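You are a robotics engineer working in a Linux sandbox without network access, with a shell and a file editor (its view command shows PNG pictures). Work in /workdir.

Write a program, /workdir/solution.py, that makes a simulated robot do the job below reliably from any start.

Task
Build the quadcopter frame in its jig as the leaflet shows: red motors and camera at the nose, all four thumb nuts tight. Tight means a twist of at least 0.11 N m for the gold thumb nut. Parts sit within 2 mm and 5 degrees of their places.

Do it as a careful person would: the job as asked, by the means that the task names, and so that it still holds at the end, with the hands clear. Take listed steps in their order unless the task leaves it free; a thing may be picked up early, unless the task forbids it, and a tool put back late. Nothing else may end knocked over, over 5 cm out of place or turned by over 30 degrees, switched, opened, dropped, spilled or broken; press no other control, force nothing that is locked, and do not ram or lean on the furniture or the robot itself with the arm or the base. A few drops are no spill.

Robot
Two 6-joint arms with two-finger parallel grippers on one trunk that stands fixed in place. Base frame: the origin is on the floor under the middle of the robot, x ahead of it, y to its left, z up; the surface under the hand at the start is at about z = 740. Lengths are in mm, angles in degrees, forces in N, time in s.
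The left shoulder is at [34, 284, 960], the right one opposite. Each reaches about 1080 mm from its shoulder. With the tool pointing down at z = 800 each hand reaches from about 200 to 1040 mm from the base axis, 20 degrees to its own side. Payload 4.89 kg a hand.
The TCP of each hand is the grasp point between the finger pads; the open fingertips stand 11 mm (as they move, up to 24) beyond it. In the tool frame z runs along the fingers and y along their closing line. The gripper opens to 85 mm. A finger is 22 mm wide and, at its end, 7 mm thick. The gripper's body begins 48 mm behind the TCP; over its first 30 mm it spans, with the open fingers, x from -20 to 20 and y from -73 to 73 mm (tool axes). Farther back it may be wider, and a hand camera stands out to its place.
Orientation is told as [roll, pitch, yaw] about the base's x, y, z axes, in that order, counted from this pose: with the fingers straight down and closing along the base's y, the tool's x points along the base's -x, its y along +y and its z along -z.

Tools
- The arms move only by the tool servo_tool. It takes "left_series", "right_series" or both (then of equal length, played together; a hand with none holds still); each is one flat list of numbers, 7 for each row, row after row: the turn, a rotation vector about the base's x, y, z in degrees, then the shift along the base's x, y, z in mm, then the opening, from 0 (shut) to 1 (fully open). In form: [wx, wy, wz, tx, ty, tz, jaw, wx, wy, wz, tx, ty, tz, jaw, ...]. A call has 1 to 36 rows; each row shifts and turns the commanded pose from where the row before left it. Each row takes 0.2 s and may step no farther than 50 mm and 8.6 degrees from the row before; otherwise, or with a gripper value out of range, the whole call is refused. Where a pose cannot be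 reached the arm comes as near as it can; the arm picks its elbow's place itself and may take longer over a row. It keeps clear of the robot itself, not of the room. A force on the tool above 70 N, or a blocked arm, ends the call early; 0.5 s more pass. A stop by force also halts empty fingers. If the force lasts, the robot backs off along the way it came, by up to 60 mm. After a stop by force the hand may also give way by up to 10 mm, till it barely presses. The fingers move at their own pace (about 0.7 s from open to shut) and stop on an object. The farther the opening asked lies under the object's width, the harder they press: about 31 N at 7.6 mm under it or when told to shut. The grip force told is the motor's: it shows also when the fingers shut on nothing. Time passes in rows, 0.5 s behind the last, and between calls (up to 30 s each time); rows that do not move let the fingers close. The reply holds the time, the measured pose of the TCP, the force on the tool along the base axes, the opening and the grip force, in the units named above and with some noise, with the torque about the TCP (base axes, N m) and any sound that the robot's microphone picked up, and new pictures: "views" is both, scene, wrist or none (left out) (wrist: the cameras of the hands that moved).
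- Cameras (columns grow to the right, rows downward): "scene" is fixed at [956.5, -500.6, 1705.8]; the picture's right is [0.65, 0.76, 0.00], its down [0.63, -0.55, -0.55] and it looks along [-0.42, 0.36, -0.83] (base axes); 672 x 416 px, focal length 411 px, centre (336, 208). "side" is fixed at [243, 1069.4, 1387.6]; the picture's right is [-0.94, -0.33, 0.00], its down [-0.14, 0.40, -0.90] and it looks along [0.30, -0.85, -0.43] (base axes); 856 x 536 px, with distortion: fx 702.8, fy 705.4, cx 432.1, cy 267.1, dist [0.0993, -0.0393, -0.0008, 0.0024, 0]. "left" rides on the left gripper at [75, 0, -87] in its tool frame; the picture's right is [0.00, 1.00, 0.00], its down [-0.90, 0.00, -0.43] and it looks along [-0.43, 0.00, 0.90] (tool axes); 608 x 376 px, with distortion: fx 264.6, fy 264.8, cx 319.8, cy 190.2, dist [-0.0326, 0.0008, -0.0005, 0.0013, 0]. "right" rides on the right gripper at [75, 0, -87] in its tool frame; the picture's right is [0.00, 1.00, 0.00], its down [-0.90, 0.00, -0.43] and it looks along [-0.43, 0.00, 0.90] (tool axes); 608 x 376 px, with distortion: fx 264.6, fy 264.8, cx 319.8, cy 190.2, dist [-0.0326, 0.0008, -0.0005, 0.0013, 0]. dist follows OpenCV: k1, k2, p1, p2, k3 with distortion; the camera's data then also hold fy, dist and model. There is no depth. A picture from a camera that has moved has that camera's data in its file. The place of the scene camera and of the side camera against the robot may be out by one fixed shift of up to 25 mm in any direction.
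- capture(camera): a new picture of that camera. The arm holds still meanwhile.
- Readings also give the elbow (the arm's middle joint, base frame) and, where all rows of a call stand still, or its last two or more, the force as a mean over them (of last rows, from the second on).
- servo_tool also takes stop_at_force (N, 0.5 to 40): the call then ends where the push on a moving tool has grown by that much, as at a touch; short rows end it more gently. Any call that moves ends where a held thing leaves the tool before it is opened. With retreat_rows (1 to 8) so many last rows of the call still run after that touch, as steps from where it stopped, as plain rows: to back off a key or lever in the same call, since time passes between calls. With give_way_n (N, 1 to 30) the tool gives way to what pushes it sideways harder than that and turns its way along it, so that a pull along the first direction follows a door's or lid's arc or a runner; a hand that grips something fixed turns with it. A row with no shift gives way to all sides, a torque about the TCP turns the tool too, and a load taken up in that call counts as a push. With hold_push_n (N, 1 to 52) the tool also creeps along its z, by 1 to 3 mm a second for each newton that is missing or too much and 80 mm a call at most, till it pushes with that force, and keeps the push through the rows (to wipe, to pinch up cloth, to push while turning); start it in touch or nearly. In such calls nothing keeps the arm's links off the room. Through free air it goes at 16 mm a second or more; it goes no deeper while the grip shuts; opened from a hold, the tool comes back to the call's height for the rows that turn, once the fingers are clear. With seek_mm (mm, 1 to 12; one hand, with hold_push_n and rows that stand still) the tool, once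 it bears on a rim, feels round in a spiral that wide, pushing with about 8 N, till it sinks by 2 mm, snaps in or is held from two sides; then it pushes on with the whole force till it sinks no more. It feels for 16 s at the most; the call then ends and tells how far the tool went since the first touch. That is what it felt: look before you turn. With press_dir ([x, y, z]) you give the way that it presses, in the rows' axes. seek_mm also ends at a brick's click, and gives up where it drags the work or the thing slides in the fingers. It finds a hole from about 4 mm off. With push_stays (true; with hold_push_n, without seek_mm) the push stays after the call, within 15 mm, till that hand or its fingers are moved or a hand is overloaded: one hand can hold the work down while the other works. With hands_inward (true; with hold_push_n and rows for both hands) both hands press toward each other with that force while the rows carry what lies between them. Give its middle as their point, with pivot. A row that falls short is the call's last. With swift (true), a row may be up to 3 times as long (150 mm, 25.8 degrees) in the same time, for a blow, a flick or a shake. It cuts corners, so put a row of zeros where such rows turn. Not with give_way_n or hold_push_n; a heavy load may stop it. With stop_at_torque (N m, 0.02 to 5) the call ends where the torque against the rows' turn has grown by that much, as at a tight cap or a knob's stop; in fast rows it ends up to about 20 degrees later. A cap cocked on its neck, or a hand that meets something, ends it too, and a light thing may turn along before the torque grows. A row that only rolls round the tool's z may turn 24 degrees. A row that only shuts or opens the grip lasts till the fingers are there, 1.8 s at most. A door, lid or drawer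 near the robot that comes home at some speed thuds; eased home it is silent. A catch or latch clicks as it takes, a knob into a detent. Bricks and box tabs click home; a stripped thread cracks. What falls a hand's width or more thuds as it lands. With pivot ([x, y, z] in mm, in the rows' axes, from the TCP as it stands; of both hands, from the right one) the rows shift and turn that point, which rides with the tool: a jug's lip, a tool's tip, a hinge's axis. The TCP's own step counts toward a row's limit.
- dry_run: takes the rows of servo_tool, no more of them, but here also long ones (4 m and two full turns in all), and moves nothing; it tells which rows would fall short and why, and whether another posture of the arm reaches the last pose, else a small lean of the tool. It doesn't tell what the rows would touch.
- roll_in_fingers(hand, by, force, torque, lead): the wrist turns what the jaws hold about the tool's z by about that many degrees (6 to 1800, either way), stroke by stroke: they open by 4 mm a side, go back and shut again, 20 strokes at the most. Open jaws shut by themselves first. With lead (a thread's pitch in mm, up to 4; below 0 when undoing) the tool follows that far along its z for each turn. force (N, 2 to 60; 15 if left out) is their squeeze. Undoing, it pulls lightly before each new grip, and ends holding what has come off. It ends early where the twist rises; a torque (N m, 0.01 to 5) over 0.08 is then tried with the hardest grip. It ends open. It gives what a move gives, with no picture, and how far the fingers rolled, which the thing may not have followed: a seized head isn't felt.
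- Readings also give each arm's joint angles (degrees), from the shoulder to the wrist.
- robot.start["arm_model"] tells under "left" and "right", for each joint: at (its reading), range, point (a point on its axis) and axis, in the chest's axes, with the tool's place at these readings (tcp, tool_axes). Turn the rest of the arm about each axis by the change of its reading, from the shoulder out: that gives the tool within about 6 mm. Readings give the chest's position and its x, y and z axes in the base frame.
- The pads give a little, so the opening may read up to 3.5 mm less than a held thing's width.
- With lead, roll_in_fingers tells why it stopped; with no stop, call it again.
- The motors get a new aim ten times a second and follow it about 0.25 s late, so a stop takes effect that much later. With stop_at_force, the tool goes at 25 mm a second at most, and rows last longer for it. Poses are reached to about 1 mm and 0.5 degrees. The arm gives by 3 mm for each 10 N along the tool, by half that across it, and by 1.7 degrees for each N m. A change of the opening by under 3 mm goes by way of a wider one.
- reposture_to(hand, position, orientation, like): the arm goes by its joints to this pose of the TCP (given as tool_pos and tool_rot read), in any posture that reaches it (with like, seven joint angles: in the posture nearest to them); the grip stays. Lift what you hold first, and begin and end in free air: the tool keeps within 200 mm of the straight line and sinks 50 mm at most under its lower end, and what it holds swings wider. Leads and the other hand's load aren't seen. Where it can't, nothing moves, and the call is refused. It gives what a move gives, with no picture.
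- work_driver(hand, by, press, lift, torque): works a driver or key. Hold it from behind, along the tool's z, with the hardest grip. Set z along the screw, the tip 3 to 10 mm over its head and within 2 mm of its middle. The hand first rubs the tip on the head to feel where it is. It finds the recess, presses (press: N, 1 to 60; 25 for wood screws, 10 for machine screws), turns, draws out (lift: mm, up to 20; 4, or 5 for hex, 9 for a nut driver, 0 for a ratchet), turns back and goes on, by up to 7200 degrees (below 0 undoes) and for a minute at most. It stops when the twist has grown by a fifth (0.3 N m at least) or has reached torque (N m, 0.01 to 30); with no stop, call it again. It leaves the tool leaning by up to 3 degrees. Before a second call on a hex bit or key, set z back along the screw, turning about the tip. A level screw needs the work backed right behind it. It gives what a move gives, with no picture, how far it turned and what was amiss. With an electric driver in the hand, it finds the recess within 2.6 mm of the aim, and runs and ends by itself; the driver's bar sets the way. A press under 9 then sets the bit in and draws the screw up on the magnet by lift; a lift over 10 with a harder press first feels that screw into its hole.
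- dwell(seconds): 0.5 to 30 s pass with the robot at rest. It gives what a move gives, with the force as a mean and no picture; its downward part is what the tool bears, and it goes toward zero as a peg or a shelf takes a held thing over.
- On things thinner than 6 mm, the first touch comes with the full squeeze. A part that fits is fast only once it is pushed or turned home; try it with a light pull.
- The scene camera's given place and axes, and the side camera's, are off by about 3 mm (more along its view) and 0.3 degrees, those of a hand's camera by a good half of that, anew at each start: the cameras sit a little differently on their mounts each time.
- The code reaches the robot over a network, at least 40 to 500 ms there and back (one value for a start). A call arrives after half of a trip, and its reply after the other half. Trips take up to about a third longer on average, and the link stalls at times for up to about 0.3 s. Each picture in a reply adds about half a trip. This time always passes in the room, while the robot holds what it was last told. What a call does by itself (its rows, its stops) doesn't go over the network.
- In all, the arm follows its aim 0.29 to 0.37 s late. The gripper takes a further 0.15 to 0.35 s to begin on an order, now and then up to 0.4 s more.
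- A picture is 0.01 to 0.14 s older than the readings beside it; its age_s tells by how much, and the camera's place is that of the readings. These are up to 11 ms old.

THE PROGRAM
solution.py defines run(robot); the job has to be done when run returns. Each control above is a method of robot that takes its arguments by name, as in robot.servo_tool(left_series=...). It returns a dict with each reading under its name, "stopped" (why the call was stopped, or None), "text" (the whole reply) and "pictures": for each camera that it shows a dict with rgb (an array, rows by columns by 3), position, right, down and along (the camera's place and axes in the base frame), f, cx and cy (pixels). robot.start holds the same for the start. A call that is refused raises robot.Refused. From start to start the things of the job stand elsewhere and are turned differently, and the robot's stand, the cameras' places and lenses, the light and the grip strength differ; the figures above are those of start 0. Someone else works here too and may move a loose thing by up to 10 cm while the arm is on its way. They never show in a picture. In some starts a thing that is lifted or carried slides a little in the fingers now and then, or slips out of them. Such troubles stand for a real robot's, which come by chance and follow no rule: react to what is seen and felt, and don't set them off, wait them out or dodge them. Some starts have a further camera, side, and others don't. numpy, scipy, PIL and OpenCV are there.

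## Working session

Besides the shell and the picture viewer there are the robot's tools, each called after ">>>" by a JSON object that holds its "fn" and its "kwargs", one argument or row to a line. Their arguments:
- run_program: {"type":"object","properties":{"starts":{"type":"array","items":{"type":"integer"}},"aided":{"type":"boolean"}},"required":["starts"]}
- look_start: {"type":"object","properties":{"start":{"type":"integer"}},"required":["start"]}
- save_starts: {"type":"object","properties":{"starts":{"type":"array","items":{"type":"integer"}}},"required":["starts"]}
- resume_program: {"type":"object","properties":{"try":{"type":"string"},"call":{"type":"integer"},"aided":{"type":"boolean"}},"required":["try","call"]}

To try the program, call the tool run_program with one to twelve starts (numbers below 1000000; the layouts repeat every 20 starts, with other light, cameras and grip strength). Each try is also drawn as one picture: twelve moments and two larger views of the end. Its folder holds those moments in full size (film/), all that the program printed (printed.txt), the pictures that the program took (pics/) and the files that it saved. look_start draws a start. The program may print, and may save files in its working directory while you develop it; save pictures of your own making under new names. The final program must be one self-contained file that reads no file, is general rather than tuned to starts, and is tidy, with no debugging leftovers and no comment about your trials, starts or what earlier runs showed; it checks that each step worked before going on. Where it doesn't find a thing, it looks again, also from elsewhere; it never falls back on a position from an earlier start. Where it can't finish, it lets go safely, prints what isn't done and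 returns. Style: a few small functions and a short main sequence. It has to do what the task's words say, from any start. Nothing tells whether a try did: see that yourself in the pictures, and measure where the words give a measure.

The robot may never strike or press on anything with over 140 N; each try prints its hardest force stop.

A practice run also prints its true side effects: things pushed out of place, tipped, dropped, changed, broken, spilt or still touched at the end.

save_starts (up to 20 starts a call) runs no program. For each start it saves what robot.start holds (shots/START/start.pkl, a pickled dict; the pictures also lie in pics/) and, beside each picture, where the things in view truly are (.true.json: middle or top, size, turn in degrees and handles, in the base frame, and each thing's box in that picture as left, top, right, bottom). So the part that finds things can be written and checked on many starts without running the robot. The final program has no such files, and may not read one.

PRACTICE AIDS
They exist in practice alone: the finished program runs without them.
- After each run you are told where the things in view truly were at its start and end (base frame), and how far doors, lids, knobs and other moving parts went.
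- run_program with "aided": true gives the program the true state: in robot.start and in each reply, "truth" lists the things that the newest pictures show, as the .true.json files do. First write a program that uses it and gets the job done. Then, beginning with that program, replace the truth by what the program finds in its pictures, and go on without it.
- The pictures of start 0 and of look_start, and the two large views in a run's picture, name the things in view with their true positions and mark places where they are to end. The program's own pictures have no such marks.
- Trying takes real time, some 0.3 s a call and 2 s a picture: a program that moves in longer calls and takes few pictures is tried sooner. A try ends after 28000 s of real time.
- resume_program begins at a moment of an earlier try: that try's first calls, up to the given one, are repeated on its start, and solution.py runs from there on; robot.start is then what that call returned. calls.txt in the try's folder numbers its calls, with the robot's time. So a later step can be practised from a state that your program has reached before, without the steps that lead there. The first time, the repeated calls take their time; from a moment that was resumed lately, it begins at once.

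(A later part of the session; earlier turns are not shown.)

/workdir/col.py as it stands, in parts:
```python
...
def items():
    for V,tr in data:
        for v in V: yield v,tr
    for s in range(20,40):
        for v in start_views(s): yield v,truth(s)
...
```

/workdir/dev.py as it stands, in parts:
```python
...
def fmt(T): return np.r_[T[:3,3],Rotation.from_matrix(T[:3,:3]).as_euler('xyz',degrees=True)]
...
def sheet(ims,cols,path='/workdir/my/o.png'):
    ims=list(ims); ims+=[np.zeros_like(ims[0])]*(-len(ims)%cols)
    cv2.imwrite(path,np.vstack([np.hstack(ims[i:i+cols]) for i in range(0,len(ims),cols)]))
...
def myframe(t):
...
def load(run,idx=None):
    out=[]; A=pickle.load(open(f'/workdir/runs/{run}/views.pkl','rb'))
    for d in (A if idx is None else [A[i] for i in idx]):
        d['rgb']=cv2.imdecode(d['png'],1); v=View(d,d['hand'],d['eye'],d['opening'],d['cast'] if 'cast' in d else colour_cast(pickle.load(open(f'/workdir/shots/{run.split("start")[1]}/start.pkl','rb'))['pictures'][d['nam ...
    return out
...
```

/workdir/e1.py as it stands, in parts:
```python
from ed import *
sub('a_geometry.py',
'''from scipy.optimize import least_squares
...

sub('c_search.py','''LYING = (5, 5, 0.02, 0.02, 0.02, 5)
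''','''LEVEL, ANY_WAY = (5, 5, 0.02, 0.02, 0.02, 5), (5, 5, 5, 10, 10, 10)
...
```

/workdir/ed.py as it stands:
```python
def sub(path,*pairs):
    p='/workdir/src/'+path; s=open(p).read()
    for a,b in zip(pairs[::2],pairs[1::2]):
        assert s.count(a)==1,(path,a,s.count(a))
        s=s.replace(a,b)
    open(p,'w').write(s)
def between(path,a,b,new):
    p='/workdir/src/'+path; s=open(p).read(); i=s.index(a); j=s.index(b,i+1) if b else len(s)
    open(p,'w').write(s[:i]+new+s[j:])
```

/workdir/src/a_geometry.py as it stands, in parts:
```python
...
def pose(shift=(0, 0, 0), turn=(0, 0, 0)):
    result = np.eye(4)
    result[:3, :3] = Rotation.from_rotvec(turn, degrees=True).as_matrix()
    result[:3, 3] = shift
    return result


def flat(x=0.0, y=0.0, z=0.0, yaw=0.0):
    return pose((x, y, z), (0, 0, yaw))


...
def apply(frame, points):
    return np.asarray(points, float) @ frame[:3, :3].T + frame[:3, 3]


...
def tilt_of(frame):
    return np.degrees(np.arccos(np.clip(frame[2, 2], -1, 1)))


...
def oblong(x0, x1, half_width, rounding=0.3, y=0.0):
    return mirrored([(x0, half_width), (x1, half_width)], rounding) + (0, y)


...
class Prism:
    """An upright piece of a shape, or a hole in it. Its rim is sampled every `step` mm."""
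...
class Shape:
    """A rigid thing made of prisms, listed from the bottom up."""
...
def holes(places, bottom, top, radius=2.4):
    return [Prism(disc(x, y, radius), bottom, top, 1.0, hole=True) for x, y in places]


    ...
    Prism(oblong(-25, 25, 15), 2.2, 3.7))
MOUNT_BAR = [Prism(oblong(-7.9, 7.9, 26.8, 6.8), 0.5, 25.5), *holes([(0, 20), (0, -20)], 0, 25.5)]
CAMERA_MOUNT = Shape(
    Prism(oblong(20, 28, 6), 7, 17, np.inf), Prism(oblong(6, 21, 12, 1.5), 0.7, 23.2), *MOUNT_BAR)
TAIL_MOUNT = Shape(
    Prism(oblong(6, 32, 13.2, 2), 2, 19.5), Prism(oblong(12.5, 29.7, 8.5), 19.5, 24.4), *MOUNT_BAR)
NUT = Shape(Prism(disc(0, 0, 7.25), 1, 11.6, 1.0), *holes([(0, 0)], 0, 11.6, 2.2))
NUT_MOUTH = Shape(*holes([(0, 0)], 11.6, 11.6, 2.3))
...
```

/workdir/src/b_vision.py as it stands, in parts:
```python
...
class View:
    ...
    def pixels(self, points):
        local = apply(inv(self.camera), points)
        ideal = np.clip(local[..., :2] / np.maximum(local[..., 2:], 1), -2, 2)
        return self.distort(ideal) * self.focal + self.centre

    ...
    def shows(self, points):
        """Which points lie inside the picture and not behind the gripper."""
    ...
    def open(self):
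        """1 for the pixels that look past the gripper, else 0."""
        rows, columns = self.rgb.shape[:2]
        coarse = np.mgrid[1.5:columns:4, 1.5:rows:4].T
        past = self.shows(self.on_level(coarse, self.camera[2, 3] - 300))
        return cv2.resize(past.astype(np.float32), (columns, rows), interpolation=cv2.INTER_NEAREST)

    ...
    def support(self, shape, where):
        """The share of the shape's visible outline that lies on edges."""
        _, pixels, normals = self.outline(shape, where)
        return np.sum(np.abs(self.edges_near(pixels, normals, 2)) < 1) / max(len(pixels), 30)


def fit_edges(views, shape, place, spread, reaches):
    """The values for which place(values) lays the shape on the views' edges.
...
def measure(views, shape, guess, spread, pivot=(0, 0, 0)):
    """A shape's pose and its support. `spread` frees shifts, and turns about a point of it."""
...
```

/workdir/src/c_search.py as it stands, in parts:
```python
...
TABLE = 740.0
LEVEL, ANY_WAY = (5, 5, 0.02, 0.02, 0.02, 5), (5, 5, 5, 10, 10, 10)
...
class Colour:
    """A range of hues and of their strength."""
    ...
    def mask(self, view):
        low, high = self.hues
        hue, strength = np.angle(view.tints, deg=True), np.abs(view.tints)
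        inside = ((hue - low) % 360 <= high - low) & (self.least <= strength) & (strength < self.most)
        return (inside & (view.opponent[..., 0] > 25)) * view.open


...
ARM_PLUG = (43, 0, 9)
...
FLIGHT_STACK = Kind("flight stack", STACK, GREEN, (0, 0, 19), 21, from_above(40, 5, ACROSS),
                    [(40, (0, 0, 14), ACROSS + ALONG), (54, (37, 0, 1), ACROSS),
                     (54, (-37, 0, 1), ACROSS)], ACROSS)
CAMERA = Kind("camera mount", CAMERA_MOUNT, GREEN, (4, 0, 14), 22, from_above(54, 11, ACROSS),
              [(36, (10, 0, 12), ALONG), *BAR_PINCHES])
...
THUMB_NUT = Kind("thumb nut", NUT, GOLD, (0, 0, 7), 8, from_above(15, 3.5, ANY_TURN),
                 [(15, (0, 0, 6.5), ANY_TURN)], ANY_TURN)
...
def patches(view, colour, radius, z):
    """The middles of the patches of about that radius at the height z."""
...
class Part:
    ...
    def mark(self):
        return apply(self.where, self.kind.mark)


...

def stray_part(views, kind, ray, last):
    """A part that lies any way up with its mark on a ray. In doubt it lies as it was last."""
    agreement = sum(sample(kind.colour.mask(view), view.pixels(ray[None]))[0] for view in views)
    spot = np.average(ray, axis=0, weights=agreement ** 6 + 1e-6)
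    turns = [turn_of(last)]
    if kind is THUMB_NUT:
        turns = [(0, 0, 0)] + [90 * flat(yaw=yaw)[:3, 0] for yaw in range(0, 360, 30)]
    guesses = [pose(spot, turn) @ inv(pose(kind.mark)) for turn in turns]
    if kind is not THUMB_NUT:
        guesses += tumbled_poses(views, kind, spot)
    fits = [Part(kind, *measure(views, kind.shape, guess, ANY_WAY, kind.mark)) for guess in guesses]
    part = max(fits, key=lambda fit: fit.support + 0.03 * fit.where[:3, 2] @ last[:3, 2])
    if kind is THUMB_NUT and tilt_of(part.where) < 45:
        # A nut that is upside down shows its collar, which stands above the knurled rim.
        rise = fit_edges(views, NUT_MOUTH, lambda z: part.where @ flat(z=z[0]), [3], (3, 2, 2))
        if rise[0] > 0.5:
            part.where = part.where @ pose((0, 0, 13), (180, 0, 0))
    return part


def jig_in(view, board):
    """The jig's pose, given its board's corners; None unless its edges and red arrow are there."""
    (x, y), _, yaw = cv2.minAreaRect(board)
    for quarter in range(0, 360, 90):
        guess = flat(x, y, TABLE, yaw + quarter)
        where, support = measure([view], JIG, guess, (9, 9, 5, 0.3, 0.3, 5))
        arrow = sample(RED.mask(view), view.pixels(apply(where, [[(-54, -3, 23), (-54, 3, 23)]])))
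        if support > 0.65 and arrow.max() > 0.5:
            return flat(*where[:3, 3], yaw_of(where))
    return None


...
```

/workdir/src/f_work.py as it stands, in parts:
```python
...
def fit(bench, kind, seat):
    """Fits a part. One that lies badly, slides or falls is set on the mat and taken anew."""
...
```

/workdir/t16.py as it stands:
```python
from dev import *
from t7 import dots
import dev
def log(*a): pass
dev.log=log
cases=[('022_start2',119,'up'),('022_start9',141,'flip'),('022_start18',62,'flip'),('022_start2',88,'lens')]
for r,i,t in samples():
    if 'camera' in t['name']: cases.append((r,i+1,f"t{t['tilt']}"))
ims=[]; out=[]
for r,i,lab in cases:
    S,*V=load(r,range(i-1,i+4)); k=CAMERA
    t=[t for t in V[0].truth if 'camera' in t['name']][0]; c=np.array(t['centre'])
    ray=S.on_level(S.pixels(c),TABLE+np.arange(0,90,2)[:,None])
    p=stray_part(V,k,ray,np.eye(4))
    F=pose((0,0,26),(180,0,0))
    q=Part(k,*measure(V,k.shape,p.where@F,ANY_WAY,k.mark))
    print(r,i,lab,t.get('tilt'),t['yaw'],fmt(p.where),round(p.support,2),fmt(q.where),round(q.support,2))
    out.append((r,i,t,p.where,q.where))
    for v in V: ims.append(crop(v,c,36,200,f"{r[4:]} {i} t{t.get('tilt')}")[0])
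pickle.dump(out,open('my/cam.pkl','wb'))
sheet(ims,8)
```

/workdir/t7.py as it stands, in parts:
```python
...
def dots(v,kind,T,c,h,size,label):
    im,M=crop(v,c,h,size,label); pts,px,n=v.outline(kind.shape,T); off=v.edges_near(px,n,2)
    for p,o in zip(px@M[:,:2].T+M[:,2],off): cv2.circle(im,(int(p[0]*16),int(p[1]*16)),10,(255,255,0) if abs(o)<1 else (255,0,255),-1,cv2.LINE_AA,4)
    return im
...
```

View /workdir/my/o.png

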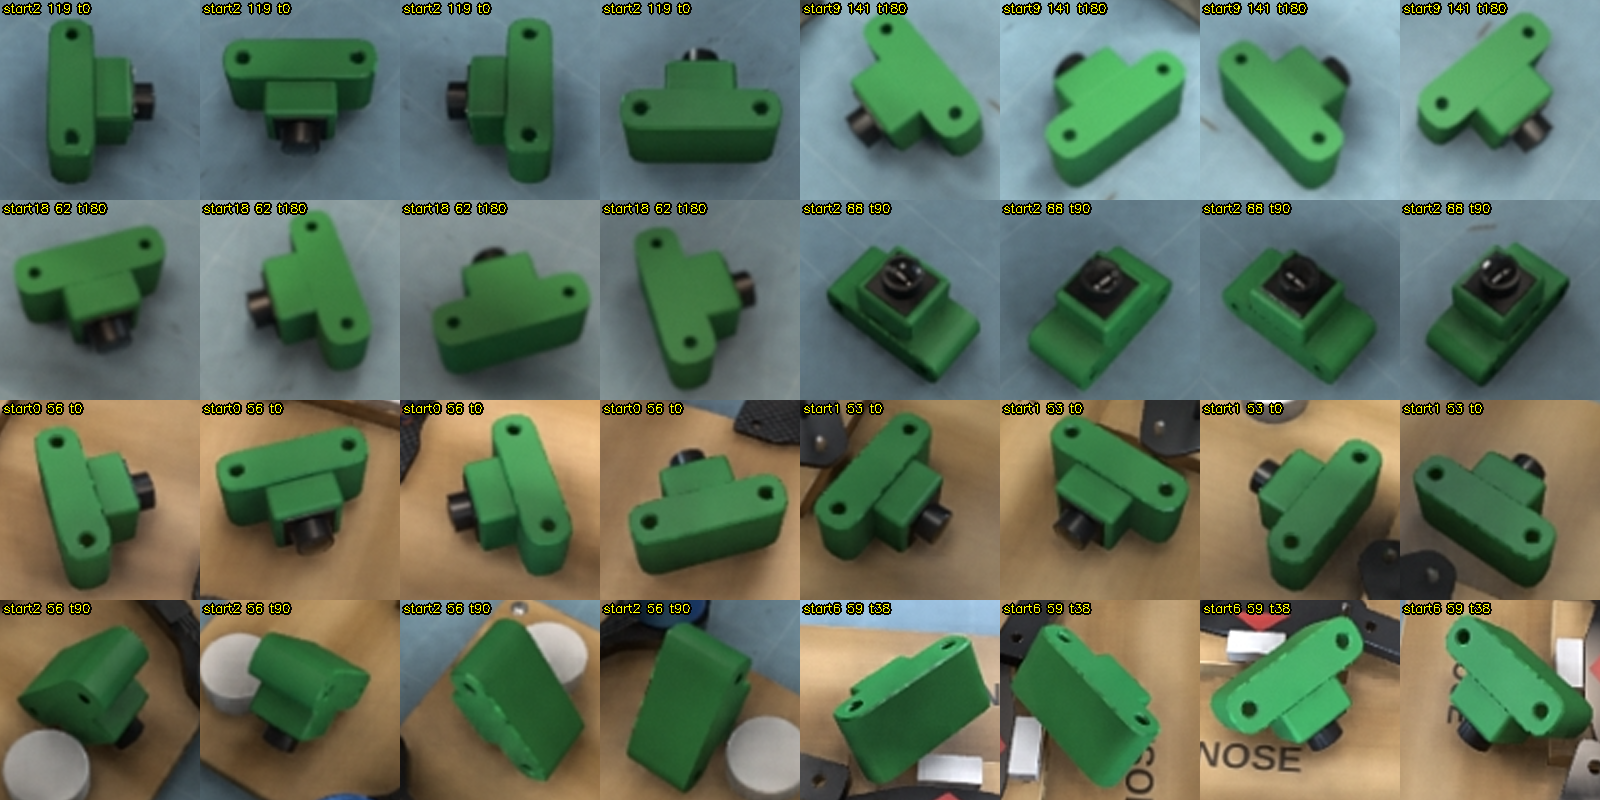

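```bash
cd /workdir; cat > t17.py <<'E'
from dev import *
from t7 import dots
import dev
def log(*a): pass
dev.log=log
bar=MOUNT_BAR[0]; hous=Prism(oblong(6, 21, 12, 1.5), 0.7, 23.2); lens=Prism(oblong(20, 28, 6), 7, 17, np.inf)
HOUS=Shape(lens,hous,replace(bar,step=np.inf)); BAR=Shape(lens,replace(hous,step=np.inf),*MOUNT_BAR)
ims=[]
for r,i,t,P,Q in pickle.load(open('my/cam.pkl','rb')):
    V=load(r,range(i,i+4)); o=[]
    for W in (P,Q):
        h=fit_edges(V,HOUS,lambda z:W@flat(z=z[0]),[3],(4,3,2,2))[0]
        b=fit_edges(V,BAR,lambda z:W@flat(z=z[0]),[3],(3,2,2))[0]
        W2,s=measure(V,BAR,W,ANY_WAY,CAMERA.mark)
        h2=fit_edges(V,HOUS,lambda z:W2@flat(z=z[0]),[3],(4,3,2,2))[0]
        o.append(f"t{tilt_of(W):.0f} h{h:.2f} b{b:.2f} h2 {h2:.2f} s{s:.2f} "+str(np.round([np.mean([v.support(HOUS,W2@flat(z=z)) for v in V]) for z in (0,2)],2)))
        ims+= [dots(v,CAMERA,W,t['centre'],36,200,f"{r[9:]}.{i} t{t['tilt']} {tilt_of(W):.0f}") for v in V[:2]]
    print(r,i,t['tilt'],' | '.join(o))
sheet(ims,8)
E
python3 t17.py
```

```text
022_start2 119 0 t0 h0.33 b-0.06 h2 0.40 s0.96 [0.9  0.66] | t179 h1.44 b-0.17 h2 1.69 s0.95 [0.48 0.68]
022_start9 141 180 t1 h1.35 b-0.30 h2 1.76 s0.86 [0.68 0.91] | t180 h0.23 b-0.04 h2 0.27 s0.88 [0.64 0.47]
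022_start18 62 180 t1 h1.41 b-0.23 h2 1.74 s0.85 [0.6  0.92] | t180 h0.21 b-0.07 h2 0.31 s0.87 [0.65 0.46]
022_start2 88 90 t94 h0.27 b-0.10 h2 2.49 s0.72 [0.35 0.62] | t91 h0.05 b-0.00 h2 -0.35 s0.74 [0.63 0.26]
020_start0 56 0 t0 h0.01 b-0.00 h2 0.02 s0.92 [0.88 0.49] | t180 h1.85 b-0.13 h2 2.02 s0.93 [0.38 0.73]
020_start1 53 0 t0 h0.01 b0.00 h2 -0.03 s0.94 [0.98 0.53] | t179 h1.79 b-0.25 h2 2.11 s0.93 [0.43 0.81]
020_start2 56 90 t90 h-0.02 b0.00 h2 0.01 s0.74 [0.71 0.19] | t90 h1.74 b-0.06 h2 1.95 s0.74 [0.21 0.59]
020_start6 59 38 t38 h0.02 b-0.01 h2 0.08 s0.88 [0.85 0.33] | t142 h1.68 b-0.05 h2 1.91 s0.89 [0.26 0.56]
```

View /workdir/my/o.png

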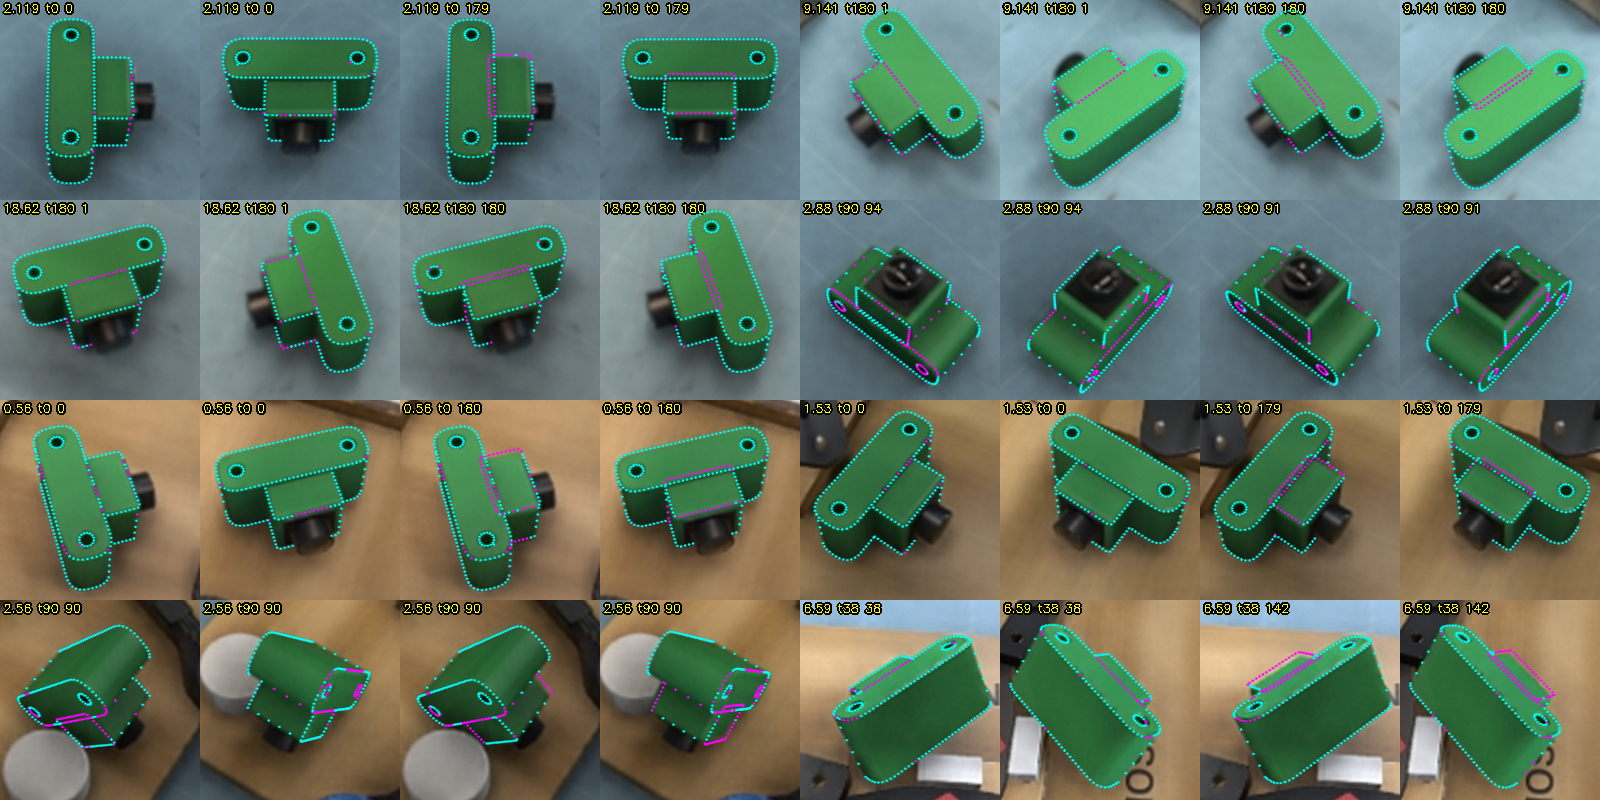

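```bash
cd /workdir; cp -r src src_v3; cat > e.py <<'E'
from ed import *
between('a_geometry.py','MOUNT_BAR = [','TAIL_MOUNT = Shape(','''MOUNT_BAR = [Prism(oblong(-7.9, 7.9, 26.8, 6.8), 0.5, 25.5), *holes([(0, 20), (0, -20)], 0, 25.5)]
LENS, HOUSING = Prism(oblong(20, 28, 6), 7, 17, np.inf), Prism(oblong(6, 21, 12, 1.5), 0.7, 23.2)
CAMERA_MOUNT = Shape(LENS, HOUSING, *MOUNT_BAR)
CAMERA_BAR = Shape(LENS, replace(HOUSING, step=np.inf), *MOUNT_BAR)
CAMERA_HOUSING = Shape(LENS, HOUSING, replace(MOUNT_BAR[0], step=np.inf))
''')
between('c_search.py','    part = max(fits, key=lambda fit: fit.support + 0.03','def jig_in','''    part = max(fits, key=lambda fit: fit.support + 0.03 * fit.where[:3, 2] @ last[:3, 2])
    return replace(part, where=true_way_up(views, kind, part.where))


''')
sub('c_search.py','def stray_part(','''def true_way_up(views, kind, where):
    """A nut and the camera mount look much the same upside down, but one piece stands higher."""
    def rise(piece):
        return fit_edges(views, piece, lambda z: where @ flat(z=z[0]), [3], (3, 3, 2, 2))[0]

    if kind is CAMERA:
        where, _ = measure(views, CAMERA_BAR, where, ANY_WAY, kind.mark)
        if rise(CAMERA_HOUSING) > 1:
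            return where @ pose((0, 0, 26), (180, 0, 0))
    if kind is THUMB_NUT and tilt_of(where) < 45 and rise(NUT_MOUTH) > 0.5:
        return where @ pose((0, 0, 13), (180, 0, 0))
    return where


def stray_part(''')
E
python3 e.py; python3 t16.py; python3 t13.py nut | cut -c1-100; python3 sm.py 022 9 11 14 15 16 | cut -c1-600
```

```text
022_start2 119 up 0 -140.0 [582.01 244.92 739.6   -0.31   0.34 130.23] 0.94 [581.75 244.99 765.31 179.82   0.65 130.27] 0.82
022_start9 141 flip 180 -102.0 [ 966.12  187.36  765.59 -179.76   -0.32  -12.06] 0.85 [966.35 187.43 739.92   0.27  -0.66 -12.02] 0.85
022_start18 62 flip 180 -44.0 [508.14 148.99 765.96 179.73  -0.17  45.98] 0.83 [508.36 149.06 740.18  -0.24  -0.52  45.99] 0.82
022_start2 88 lens 90 -84.0 [ 786.77  286.09  747.5  -169.49  -87.71   -5.1 ] 0.63 [ 812.31  288.57  747.89 -156.37  -87.37  161.88] 0.61
020_start0 56 t0 0 -144.0 [598.07  19.53 749.4   -0.25  -0.08 126.19] 0.91 [597.98  19.5  775.18 179.81   0.13 126.18] 0.77
020_start1 53 t0 0 167.0 [734.03  -1.53 749.94   0.05   0.36  77.4 ] 0.95 [734.06  -1.3  775.57 179.95   0.6   77.43] 0.8
020_start2 56 t90 90 -92.0 [717.98 135.65 772.73 -89.8   37.3   88.47] 0.73 [692.14 136.48 772.73  90.15  37.28  87.94] 0.64
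020_start6 59 t38 38 -46.0 [ 498.27 -117.95  763.34    4.32   37.79 -133.6 ] 0.9 [ 485.94 -128.11  783.57 -175.8    38.27 -133.63] 0.73
    0 79 thumb  0 n7 d5 t0 s0.98 low10 FIT 2+0s
    0 87 thumb  90 n13 d1 t88 s0.87 low0 w15 ov1 lean 14->60 left 15 fall 0.0 1+1s
    0 95 thumb  180 n8 d0 t179 s1.00 low1 w15 ov1 lean 14->60 left 105 fall 0.0 1+1s
    0 103 thumb  180 n11 d6 t179 s0.96 low10 w15 ov1 lean 14->60 left 105 fall 0.0 1+1s
    1 76 thumb  90 n5 d1 t88 s0.85 low-0 w15 ov1 lean 15->60 left 15 fall -0.0 1+1s
    1 84 thumb  90 n6 d3 t89 s0.82 low10 w15 ov1 lean 14->60 left 15 fall -0.0 1+1s
    1 92 thumb  90 n10 d1 t92 s0.87 low-0 w15 ov4 lean 6->60 left 30 fall 0.0 1+0s
    1 100 thumb  0 n8 d1 t0 s1.00 low0 FIT 1+0s
    2 79 thumb  180 n21 d1 t179 s0.98 low0 w15 ov1 lean 15->60 left 105 fall 0.0 1+1s
    2 87 thumb  0 n7 d6 t0 s0.97 low10 FIT 1+0s
    2 95 thumb  90 n9 d3 t89 s0.86 low-0 w15 ov4 lean 7->60 left 30 fall -0.0 1+1s
    2 103 thumb  90 n8 d2 t92 s0.75 low2 w15 ov1 lean 19->60 left 15 fall -0.0 1+0s
    6 82 thumb  162 n7 d0 t164 s0.90 low0 w15 ov4 lean 8->60 left 105 fall -0.0 1+1s
    6 90 thumb  90 n17 d4 t92 s0.75 low9 w15 ov1 lean 19->60 left 15 fall 9.2 1+1s
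    6 98 thumb  0 n11 d1 t0 s1.00 low0 FIT 2+0s
    6 106 thumb  0 n13 d3 t0 s1.00 low0 FIT 2+0s
== 022_start9 1429 3892.8 
   v22 T:slipped out [v27 s0.94 z-1 r0,-1] 
   v28 T:the red motor arm is not where it was seen [v33 s0.92 z-1 r0,-1] 
   v40 DROP tilted blue motor arm (-15,216) [v45 s0.77 z7 r-93,-5] motor w33 lean33 room35.9 down0 [v52 s0.92 z-1 r-0,-1] 
   v70 T:slipped out [v75 s0.83 z5 r-11,-0] stack w40 lean11 room10.2 down0 [v81 s0.87 z0 r0,-0] 
   v88 DROP level camera mount (-29,181) [v93 s0.66 z6 r-6,-88] [v98 s0.63 z8 r-176,-87] [v103 s0.61 z6 r-20,-88] [v108 s0.67 z6 r-14,-87] [v113 s0.64 z7 r177,-89] [v118 s0.58 z7 r165,-89] [v123 s0.67 z8 r166,-88] [v128 s0.68 z8 r-51,-87] [v133 s0.65 z7 r177,-89] [v138 s0.7 z7 r-15,-88] mount w54 lean13 room43.9 down15 [v144 s0.85 z-0 r0,-1] mount w54 lean15 room11.8 down0 [v150 s0.85 z-0 r0,-0] 
   v157 DROP level tail mount (55,-113) [v162 s0.94 z-1 r0,0] 
   v178 DROP tilted thumb nut (58,-291) [v183 s0.8 z7 r-89,-11] nut w15 lean14 room29.9 down15 [v189 s0.97 z-0 r-1,-0] 
   v192 T:slipped out [v197 s0.85 z6 r-78,-82] nut w15 lean7 room22.3 down30 [v203 s0.98 z12 r180,0] nut w15 lean15 room32.0 down105 [v209 s0.89 z7 r-92,55] nut w15 lean5 room21.2 down30 [v215 s1.0 z-0 r-0,-0] 
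   v227 T:a thumb nut did not go down to the deck down0 [v232 s0.35 z2 r82,-28] [v236 s0.21 z43 r-95,-0] [v240 s0.21 z42 r104,0] [v244 s0.19 z41 r-54,13] [v248 s0.22 z53 r125,1] [v252 s0.2 z41 r107,-33] [v256 s0.0 z37 r0,0] [v260 s0.02 z39 r-2,2] [v264 s0.28 z51 r137,41] [v268 s0.07 z28 r69,26] [v272 s0.22 z43 r-82,-31] [v276 s0.35 z47 r-89,-31] [v280 s0.24 z39 r99,-1] [v284 s0.06 z55 r170,2] [v288 s0.23 z46 r4,78] [v292 s0.04 z39 r-8,-7] [v296 s0.03 z46 r3,-88] [v300 s0.06 z36 r-11,14] [v305 s0.99 z0 r0,0] TW[20, 23, 2] TW[28, 40, -2] TW[11, 17, 2] TW[32, 9, 0]
== 022_start11 1123 3012.2 
   v27 DROP tilted blue motor arm (-42,231) [v32 s0.82 z5 r-94,-6] motor w33 lean34 room22.6 down0 [v39 s0.92 z-1 r-1,-0] 
   v56 DROP level flight stack (-30,131) [v61 s0.84 z0 r0,-0] 
   v68 DROP level camera mount (-6,109) [v73 s0.73 z7 r84,-89] mount w54 lean30 room12.2 down0 [v79 s0.91 z-0 r0,0] 
   v86 DROP level tail mount (103,-121) [v91 s0.93 z-1 r-0,0] 
   v103 DROP level thumb nut (5,-211) [v108 s0.88 z7 r-92,-33] nut w15 lean4 room55.5 down30 [v114 s0.16 z40 r70,24] [v118 s0.2 z36 r-108,-0] [v122 s0.21 z32 r-108,-0] [v126 s0.21 z27 r71,24] [v130 s0.1 z53 r178,-2] [v134 s0.23 z30 r-107,0] [v138 s0.09 z41 r-66,-31] [v142 s0.22 z31 r-109,0] [v146 s0.27 z41 r-31,-52] [v150 s0.0 z37 r0,0] [v154 s0.31 z43 r58,-64] [v158 s0.27 z40 r114,-55] [v162 s0.19 z82 r147,88] [v166 s0.1 z29 r-72,1] [v170 s0.29 z45 r-87,5] [v174 s0.31 z49 r60,-52] [v178 s0.36 z40 r-108,-62] [v182 s0.31 z43 r-113,-26] [v186 s0.41 z49 r84,-31] [v190 s0.06 z31 r131,-50] [v194 s0
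   v218 T:slipped out [v223 s1.0 z0 r0,-0] TW[14, 31, -2] TW[20, 32, -6] TW[8, 33, 8] TW[24, 36, -10]
== 022_start14 845 2271.7 [v32 s0.92 z-1 r0,-1] 
   v39 DROP tilted red motor arm (69,-352) [v44 s0.93 z-0 r-0,-0] 
   v45 T:the fingers met something beside the red motor arm [v50 s0.92 z-0 r0,-1] down0 [v56 s0.92 z-0 r-0,-0] [v68 s0.92 z-0 r-0,-1] 
   v80 DROP tilted camera mount (-75,200) [v85 s0.91 z-0 r-0,-0] 
   v91 T:the tail mount is not where it was seen [v96 s0.96 z-0 r-0,-0] 
   v108 DROP level thumb nut (41,-152) [v113 s0.29 z40 r66,22] [v117 s0.34 z45 r-112,-0] [v121 s0.98 z0 r-1,-0] TW[13, 41, 8] TW[32, 33, -12] TW[33, 26, -8] TW[18, 24, 12]
== 022_start15 237 485.0 
   v27 DROP tilted blue motor arm (-79,160) [v32 s0.85 z-1 r-1,-1] 
   v49 DROP tilted flight stack (57,401) 
   v66 STOPPED no loose flight stack was found
== 022_start16 677 1981.8 
   v22 DROP level red motor arm (-77,81) [v27 s0.86 z21 r0,5] motor w33 lean5 room3.6 down0 [v33 s0.92 z-1 r0,-1] 
   v40 DROP level blue motor arm (72,104) [v45 s0.91 z25 r-1,11] motor w33 lean11 room15.2 down0 [v51 s0.93 z-1 r1,-1] 
   v68 DROP level flight stack (-11,37) [v73 s0.9 z10 r0,-0] 
   v90 DROP level top deck (-18,-158) [v95 s0.95 z-0 r-0,0] 
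   v102 DROP level thumb nut (56,-76) [v107 s0.87 z8 r-99,68] nut w15 lean20 room2.7 down15 [v113 s0.98 z-0 r-0,0] nut w15 lean15 room3.7 down0 [v123 s0.98 z0 r-0,-1] 
   v129 DROP tilted thumb nut (64,168) [v134 s0.87 z7 r93,32] nut w15 lean3 room0.9 down30 [v140 s1.0 z0 r-0,-0] 
   v146 DROP level thumb nut (-37,20) [v151 s0.79 z18 r100,-66] 
   v151 STOPPED the thumb nut lies where no hand can grip it
```

```bash
cd /workdir; cat > t18.py <<'E'
from dev import *
ims=[]
for r,i,k,n in [('022_start9',228,THUMB_NUT,'nut'),('022_start11',110,THUMB_NUT,'nut'),('022_start14',109,THUMB_NUT,'nut'),('022_start15',50,FLIGHT_STACK,'stack')]:
    v,=load(r,[i]); P=patches(v,k.colour,k.mark_radius,TABLE+k.mark[2])
    im=np.ascontiguousarray(v.rgb[:,:,::-1]); m=k.colour.mask(v)>0
    im2=im.copy(); im2[m]=(255,0,255)
    for p in v.pixels(P): cv2.circle(im,(int(p[0]),int(p[1])),9,(0,255,255),1)
    print(r,i,v.cast,len(P),fmt(v.hand))
    for t in v.truth:
        if n in t['name']:
            p=v.pixels(np.array(t['centre'],float)); x,y=int(p[0]),int(p[1])
            cv2.circle(im,(x,y),14,(0,0,255),1)
            if 0<x<600 and 0<y<370:
                T=v.tints[y-3:y+4,x-3:x+4]; print('  ',t['name'],t['centre'],t.get('tilt'),norm(P[:,:2]-t['centre'][:2],axis=1).min() if len(P) else None,np.percentile(np.angle(T,deg=True),[10,50,90]),np.percentile(abs(T),[10,50,90]))
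    ims+=[im[::-1,::-1],im2[::-1,::-1]]
sheet(ims,2)
E
python3 t18.py
```

```text
Traceback (most recent call last):
  File "/workdir/t18.py", line 8, in <module>
    print(r,i,v.cast,len(P),fmt(v.hand))
              ^^^^^^
AttributeError: 'View' object has no attribute 'cast'
```

View /workdir/my/o.png

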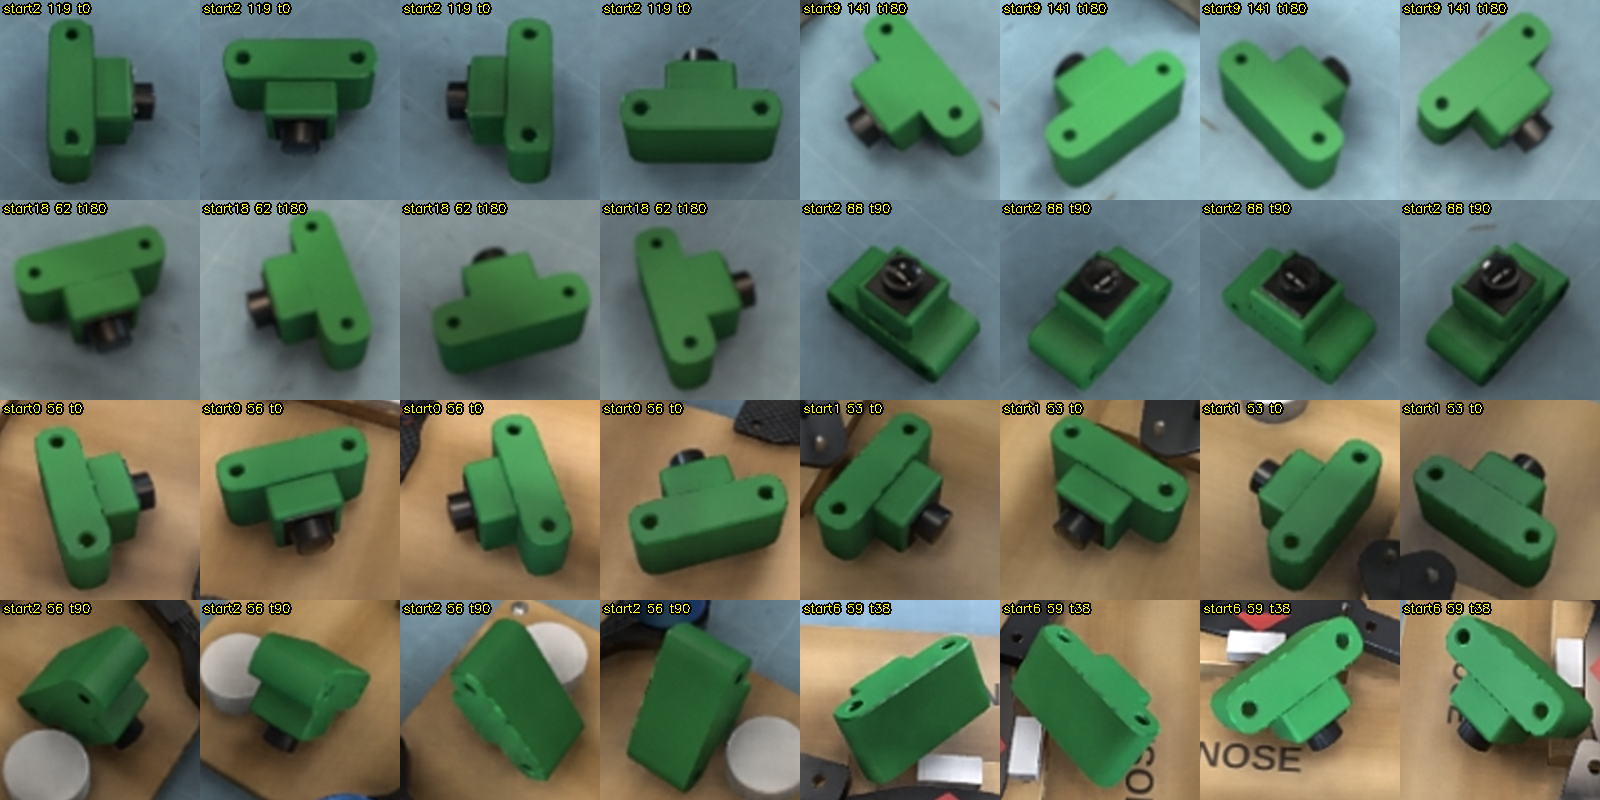

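```bash
cd /workdir; sed -i 's/v.cast,//' t18.py; rm my/o.png; python3 t18.py
```

```text
022_start9 228 24 [ 631.2    57.8  1060.5     0.14    0.07    0.04]
   gold thumb nut [765.0, -139.0, 806.0] 0 46.570730112829345 [71.8  75.18 77.57] [0.99 1.11 1.38]
   gold thumb nut [669.0, 59.0, 746.0] 0 90.45820610063228 [ 82.74  88.8  112.58] [0.07 0.09 0.19]
   gold thumb nut [766.0, -179.0, 806.0] 0 36.18124253015844 [73.71 76.27 78.64] [0.89 1.04 1.45]
   gold thumb nut [690.0, -181.0, 806.0] 0 42.73038008308644 [75.94 77.32 79.73] [0.94 1.09 1.49]
022_start11 110 29 [ 578.9  -219.   1061.      0.25    0.03    0.31]
   gold thumb nut [817.0, 165.0, 746.0] 0 1.5587397258668074 [ 77.52  86.11 128.45] [0.14 0.6  0.93]
   gold thumb nut [766.0, -312.0, 746.0] 0 1.0443165833566808 [ 74.89  78.32 120.8 ] [0.12 0.59 1.01]
   gold thumb nut [617.0, -219.0, 746.0] 0 82.15136527677221 [44.44 51.17 70.52] [0.06 0.08 0.11]
022_start14 109 19 [ 628.   -310.5  1059.5     0.15   -0.14   -0.14]
   gold thumb nut [746.0, 167.0, 746.0] 0 0.977773508400294 [ 76.49  83.16 101.05] [0.26 0.81 1.08]
   gold thumb nut [670.0, -371.0, 746.0] 0 2.058111000019848 [85.15 86.65 90.29] [0.29 0.36 0.52]
   gold thumb nut [785.0, -515.0, 746.0] 0 1.7710662338640717 [ 75.27  78.36 104.15] [0.17 0.73 1.13]
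022_start15 50 2 [ 650.5   375.4  1060.      0.01   -0.2     0.07]
   flight stack plate [614.0, 477.0, 751.0] 180 139.96148162404893 [42.33 47.48 49.26] [0.05 0.05 0.06]
```

View /workdir/my/o.png

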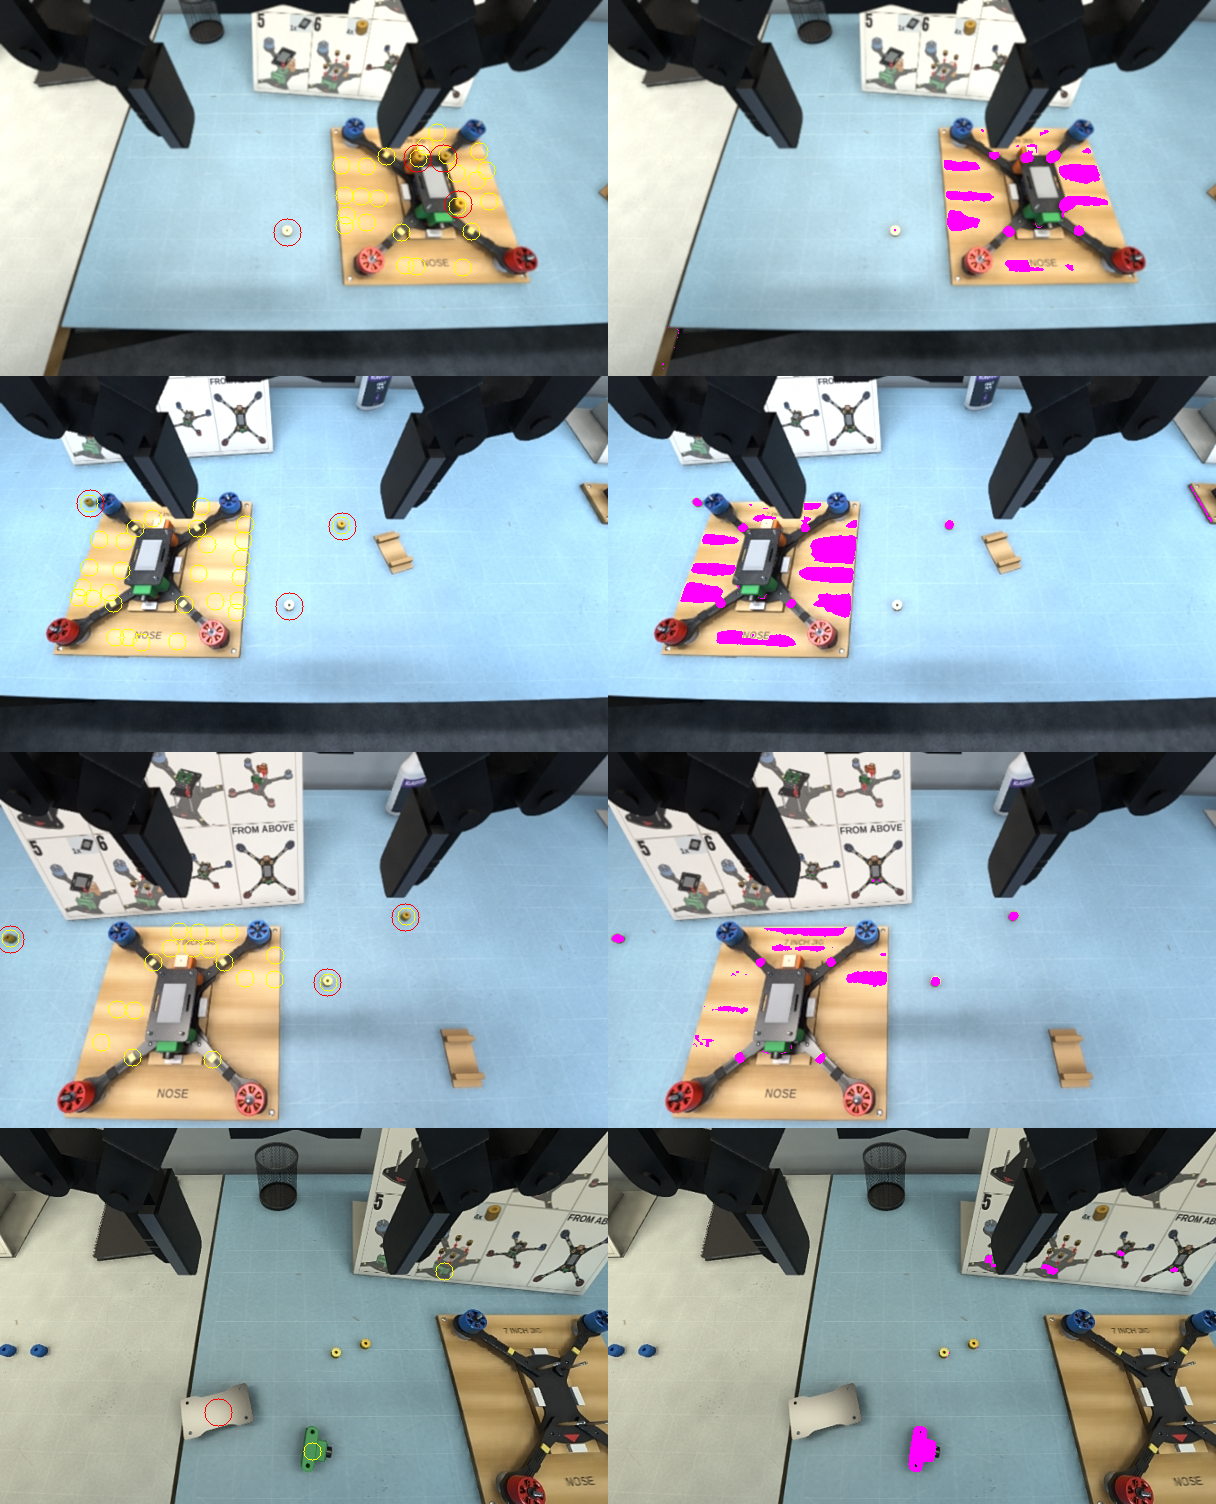

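```bash
cd /workdir; cat > t19.py <<'E'
from dev import *
import collections
res=collections.defaultdict(lambda:np.zeros(6)); miss=collections.defaultdict(list)
cands={'g20':Colour((64,105),0.2),'g45':Colour((64,105),0.45),'g55':Colour((64,105),0.55),'g65':Colour((64,105),0.65),'h70':Colour((70,105),0.2),'h70g5':Colour((70,105),0.5),'h73':Colour((73,105),0.2)}
for r in sorted(glob.glob('runs/02[012]_*')):
    A=pickle.load(open(r+'/views.pkl','rb')); idx=[i for i,d in enumerate(A) if d['hand'][2,3]>1040 and tilt_of(d['hand'])<5 and i>8][:14]
    J=np.array([t for d in A for t in d['truth'] if 'bottom' in t['name']][0]['centre'])
    for i,v in zip(idx,load(r[5:],idx)):
        N=[np.array(t['centre']) for t in v.truth if 'nut' in t['name']]
        plugs=[apply(myframe(t)[0],ARM_PLUG) for t in v.truth if 'arm' in t['name']]
        for name,c in cands.items():
            P=patches(v,c,8,TABLE+7); P=P[(abs(P[:,1]-J[1])<620)&(P[:,0]-J[0]>-260)&(P[:,0]-J[0]<170)]
            px=v.pixels(P) if len(P) else np.zeros((0,2))
            for n in N:
                if n[2]<770 and n[0]-J[0]<165 and v.shows(n+np.array([(9,9,0),(-9,9,0),(9,-9,0),(-9,-9,0)])).all() and norm(n[:2]-v.hand[:2,3])<260:
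                    hit=len(px) and norm(px-v.pixels(n),axis=1).min()<4; b=2*(n[2]>752)
                    res[name][b:b+2]+=(hit,1)
                    if not hit: miss[name].append(tuple(int(x) for x in n[:2]-v.hand[:2,3]))
            known=v.pixels(np.array(N+plugs+[(0,0,0)]))
            res[name][4:]+=(sum(norm(known-p,axis=1).min()>7 for p in px),1)
for k in res: print(k,res[k],miss[k][:30])
E
python3 t19.py
```

```text
g20 [266. 279.   4.   4. 944. 251.] [(-64, -22), (-63, 127), (-93, 160), (-35, 165), (-49, -140), (-51, -4), (32, 76), (-97, 37), (-52, -24), (-3, 14), (-52, -26), (-118, 34), (-99, 36)]
g45 [235. 279.   4.   4.  74. 251.] [(-52, -94), (-61, -187), (-64, -22), (15, 98), (-85, 12), (67, 88), (-63, 127), (12, 98), (-99, 17), (-93, 160), (-42, -85), (-32, 5), (-35, 165), (-49, -140), (-51, -4), (-5, -124), (-35, -82), (-52, 23), (-29, 55), (32, 76), (-97, 37), (84, 14), (-52, -24), (-21, 27), (-3, 14), (-21, 28), (-52, -26), (73, 84), (-118, 34), (83, 36)]
g55 [228. 279.   4.   4.   1. 251.] [(-52, -94), (-61, -187), (-64, -22), (15, 98), (-85, 12), (67, 88), (-63, 127), (12, 98), (-108, -90), (64, 98), (63, 100), (-99, 17), (-93, 160), (-42, -85), (-32, 5), (-35, 165), (77, 37), (-49, -140), (-51, -4), (-5, -124), (-35, -82), (-52, 23), (-29, 55), (32, 76), (-97, 37), (84, 14), (-52, -24), (-21, 27), (-3, 14), (-21, 28)]
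g65 [211. 279.   3.   4.   0. 251.] [(-52, -94), (-61, -187), (64, -63), (-64, -22), (49, -52), (15, 98), (-85, 12), (67, 88), (-63, 127), (12, 98), (-45, 41), (-108, -90), (64, 98), (63, 100), (31, 56), (-99, 17), (38, 118), (-93, 160), (-42, -85), (-32, 5), (94, 124), (-35, 165), (77, 37), (-49, -140), (-51, -4), (-5, -124), (-35, -82), (-52, 23), (-29, 55), (32, 76)]
h70 [266. 279.   4.   4. 360. 251.] [(-64, -22), (-63, 127), (-93, 160), (-35, 165), (-49, -140), (-51, -4), (32, 76), (-97, 37), (-52, -24), (-3, 14), (-52, -26), (-118, 34), (-99, 36)]
h70g5 [231. 279.   4.   4.   2. 251.] [(-52, -94), (-61, -187), (-64, -22), (15, 98), (-85, 12), (67, 88), (-63, 127), (12, 98), (-108, -90), (-99, 17), (-93, 160), (-42, -85), (-32, 5), (-35, 165), (77, 37), (-49, -140), (-51, -4), (-5, -124), (-35, -82), (-52, 23), (-29, 55), (32, 76), (-97, 37), (84, 14), (-52, -24), (-21, 27), (-3, 14), (-21, 28), (-52, -26), (73, 84)]
h73 [264. 279.   4.   4. 273. 251.] [(-64, -22), (-63, 127), (-93, 160), (-35, 165), (-49, -140), (-51, -4), (32, 76), (-97, 37), (-52, -24), (-3, 14), (-52, -26), (-118, 34), (-99, 36), (42, -4), (105, -10)]
```

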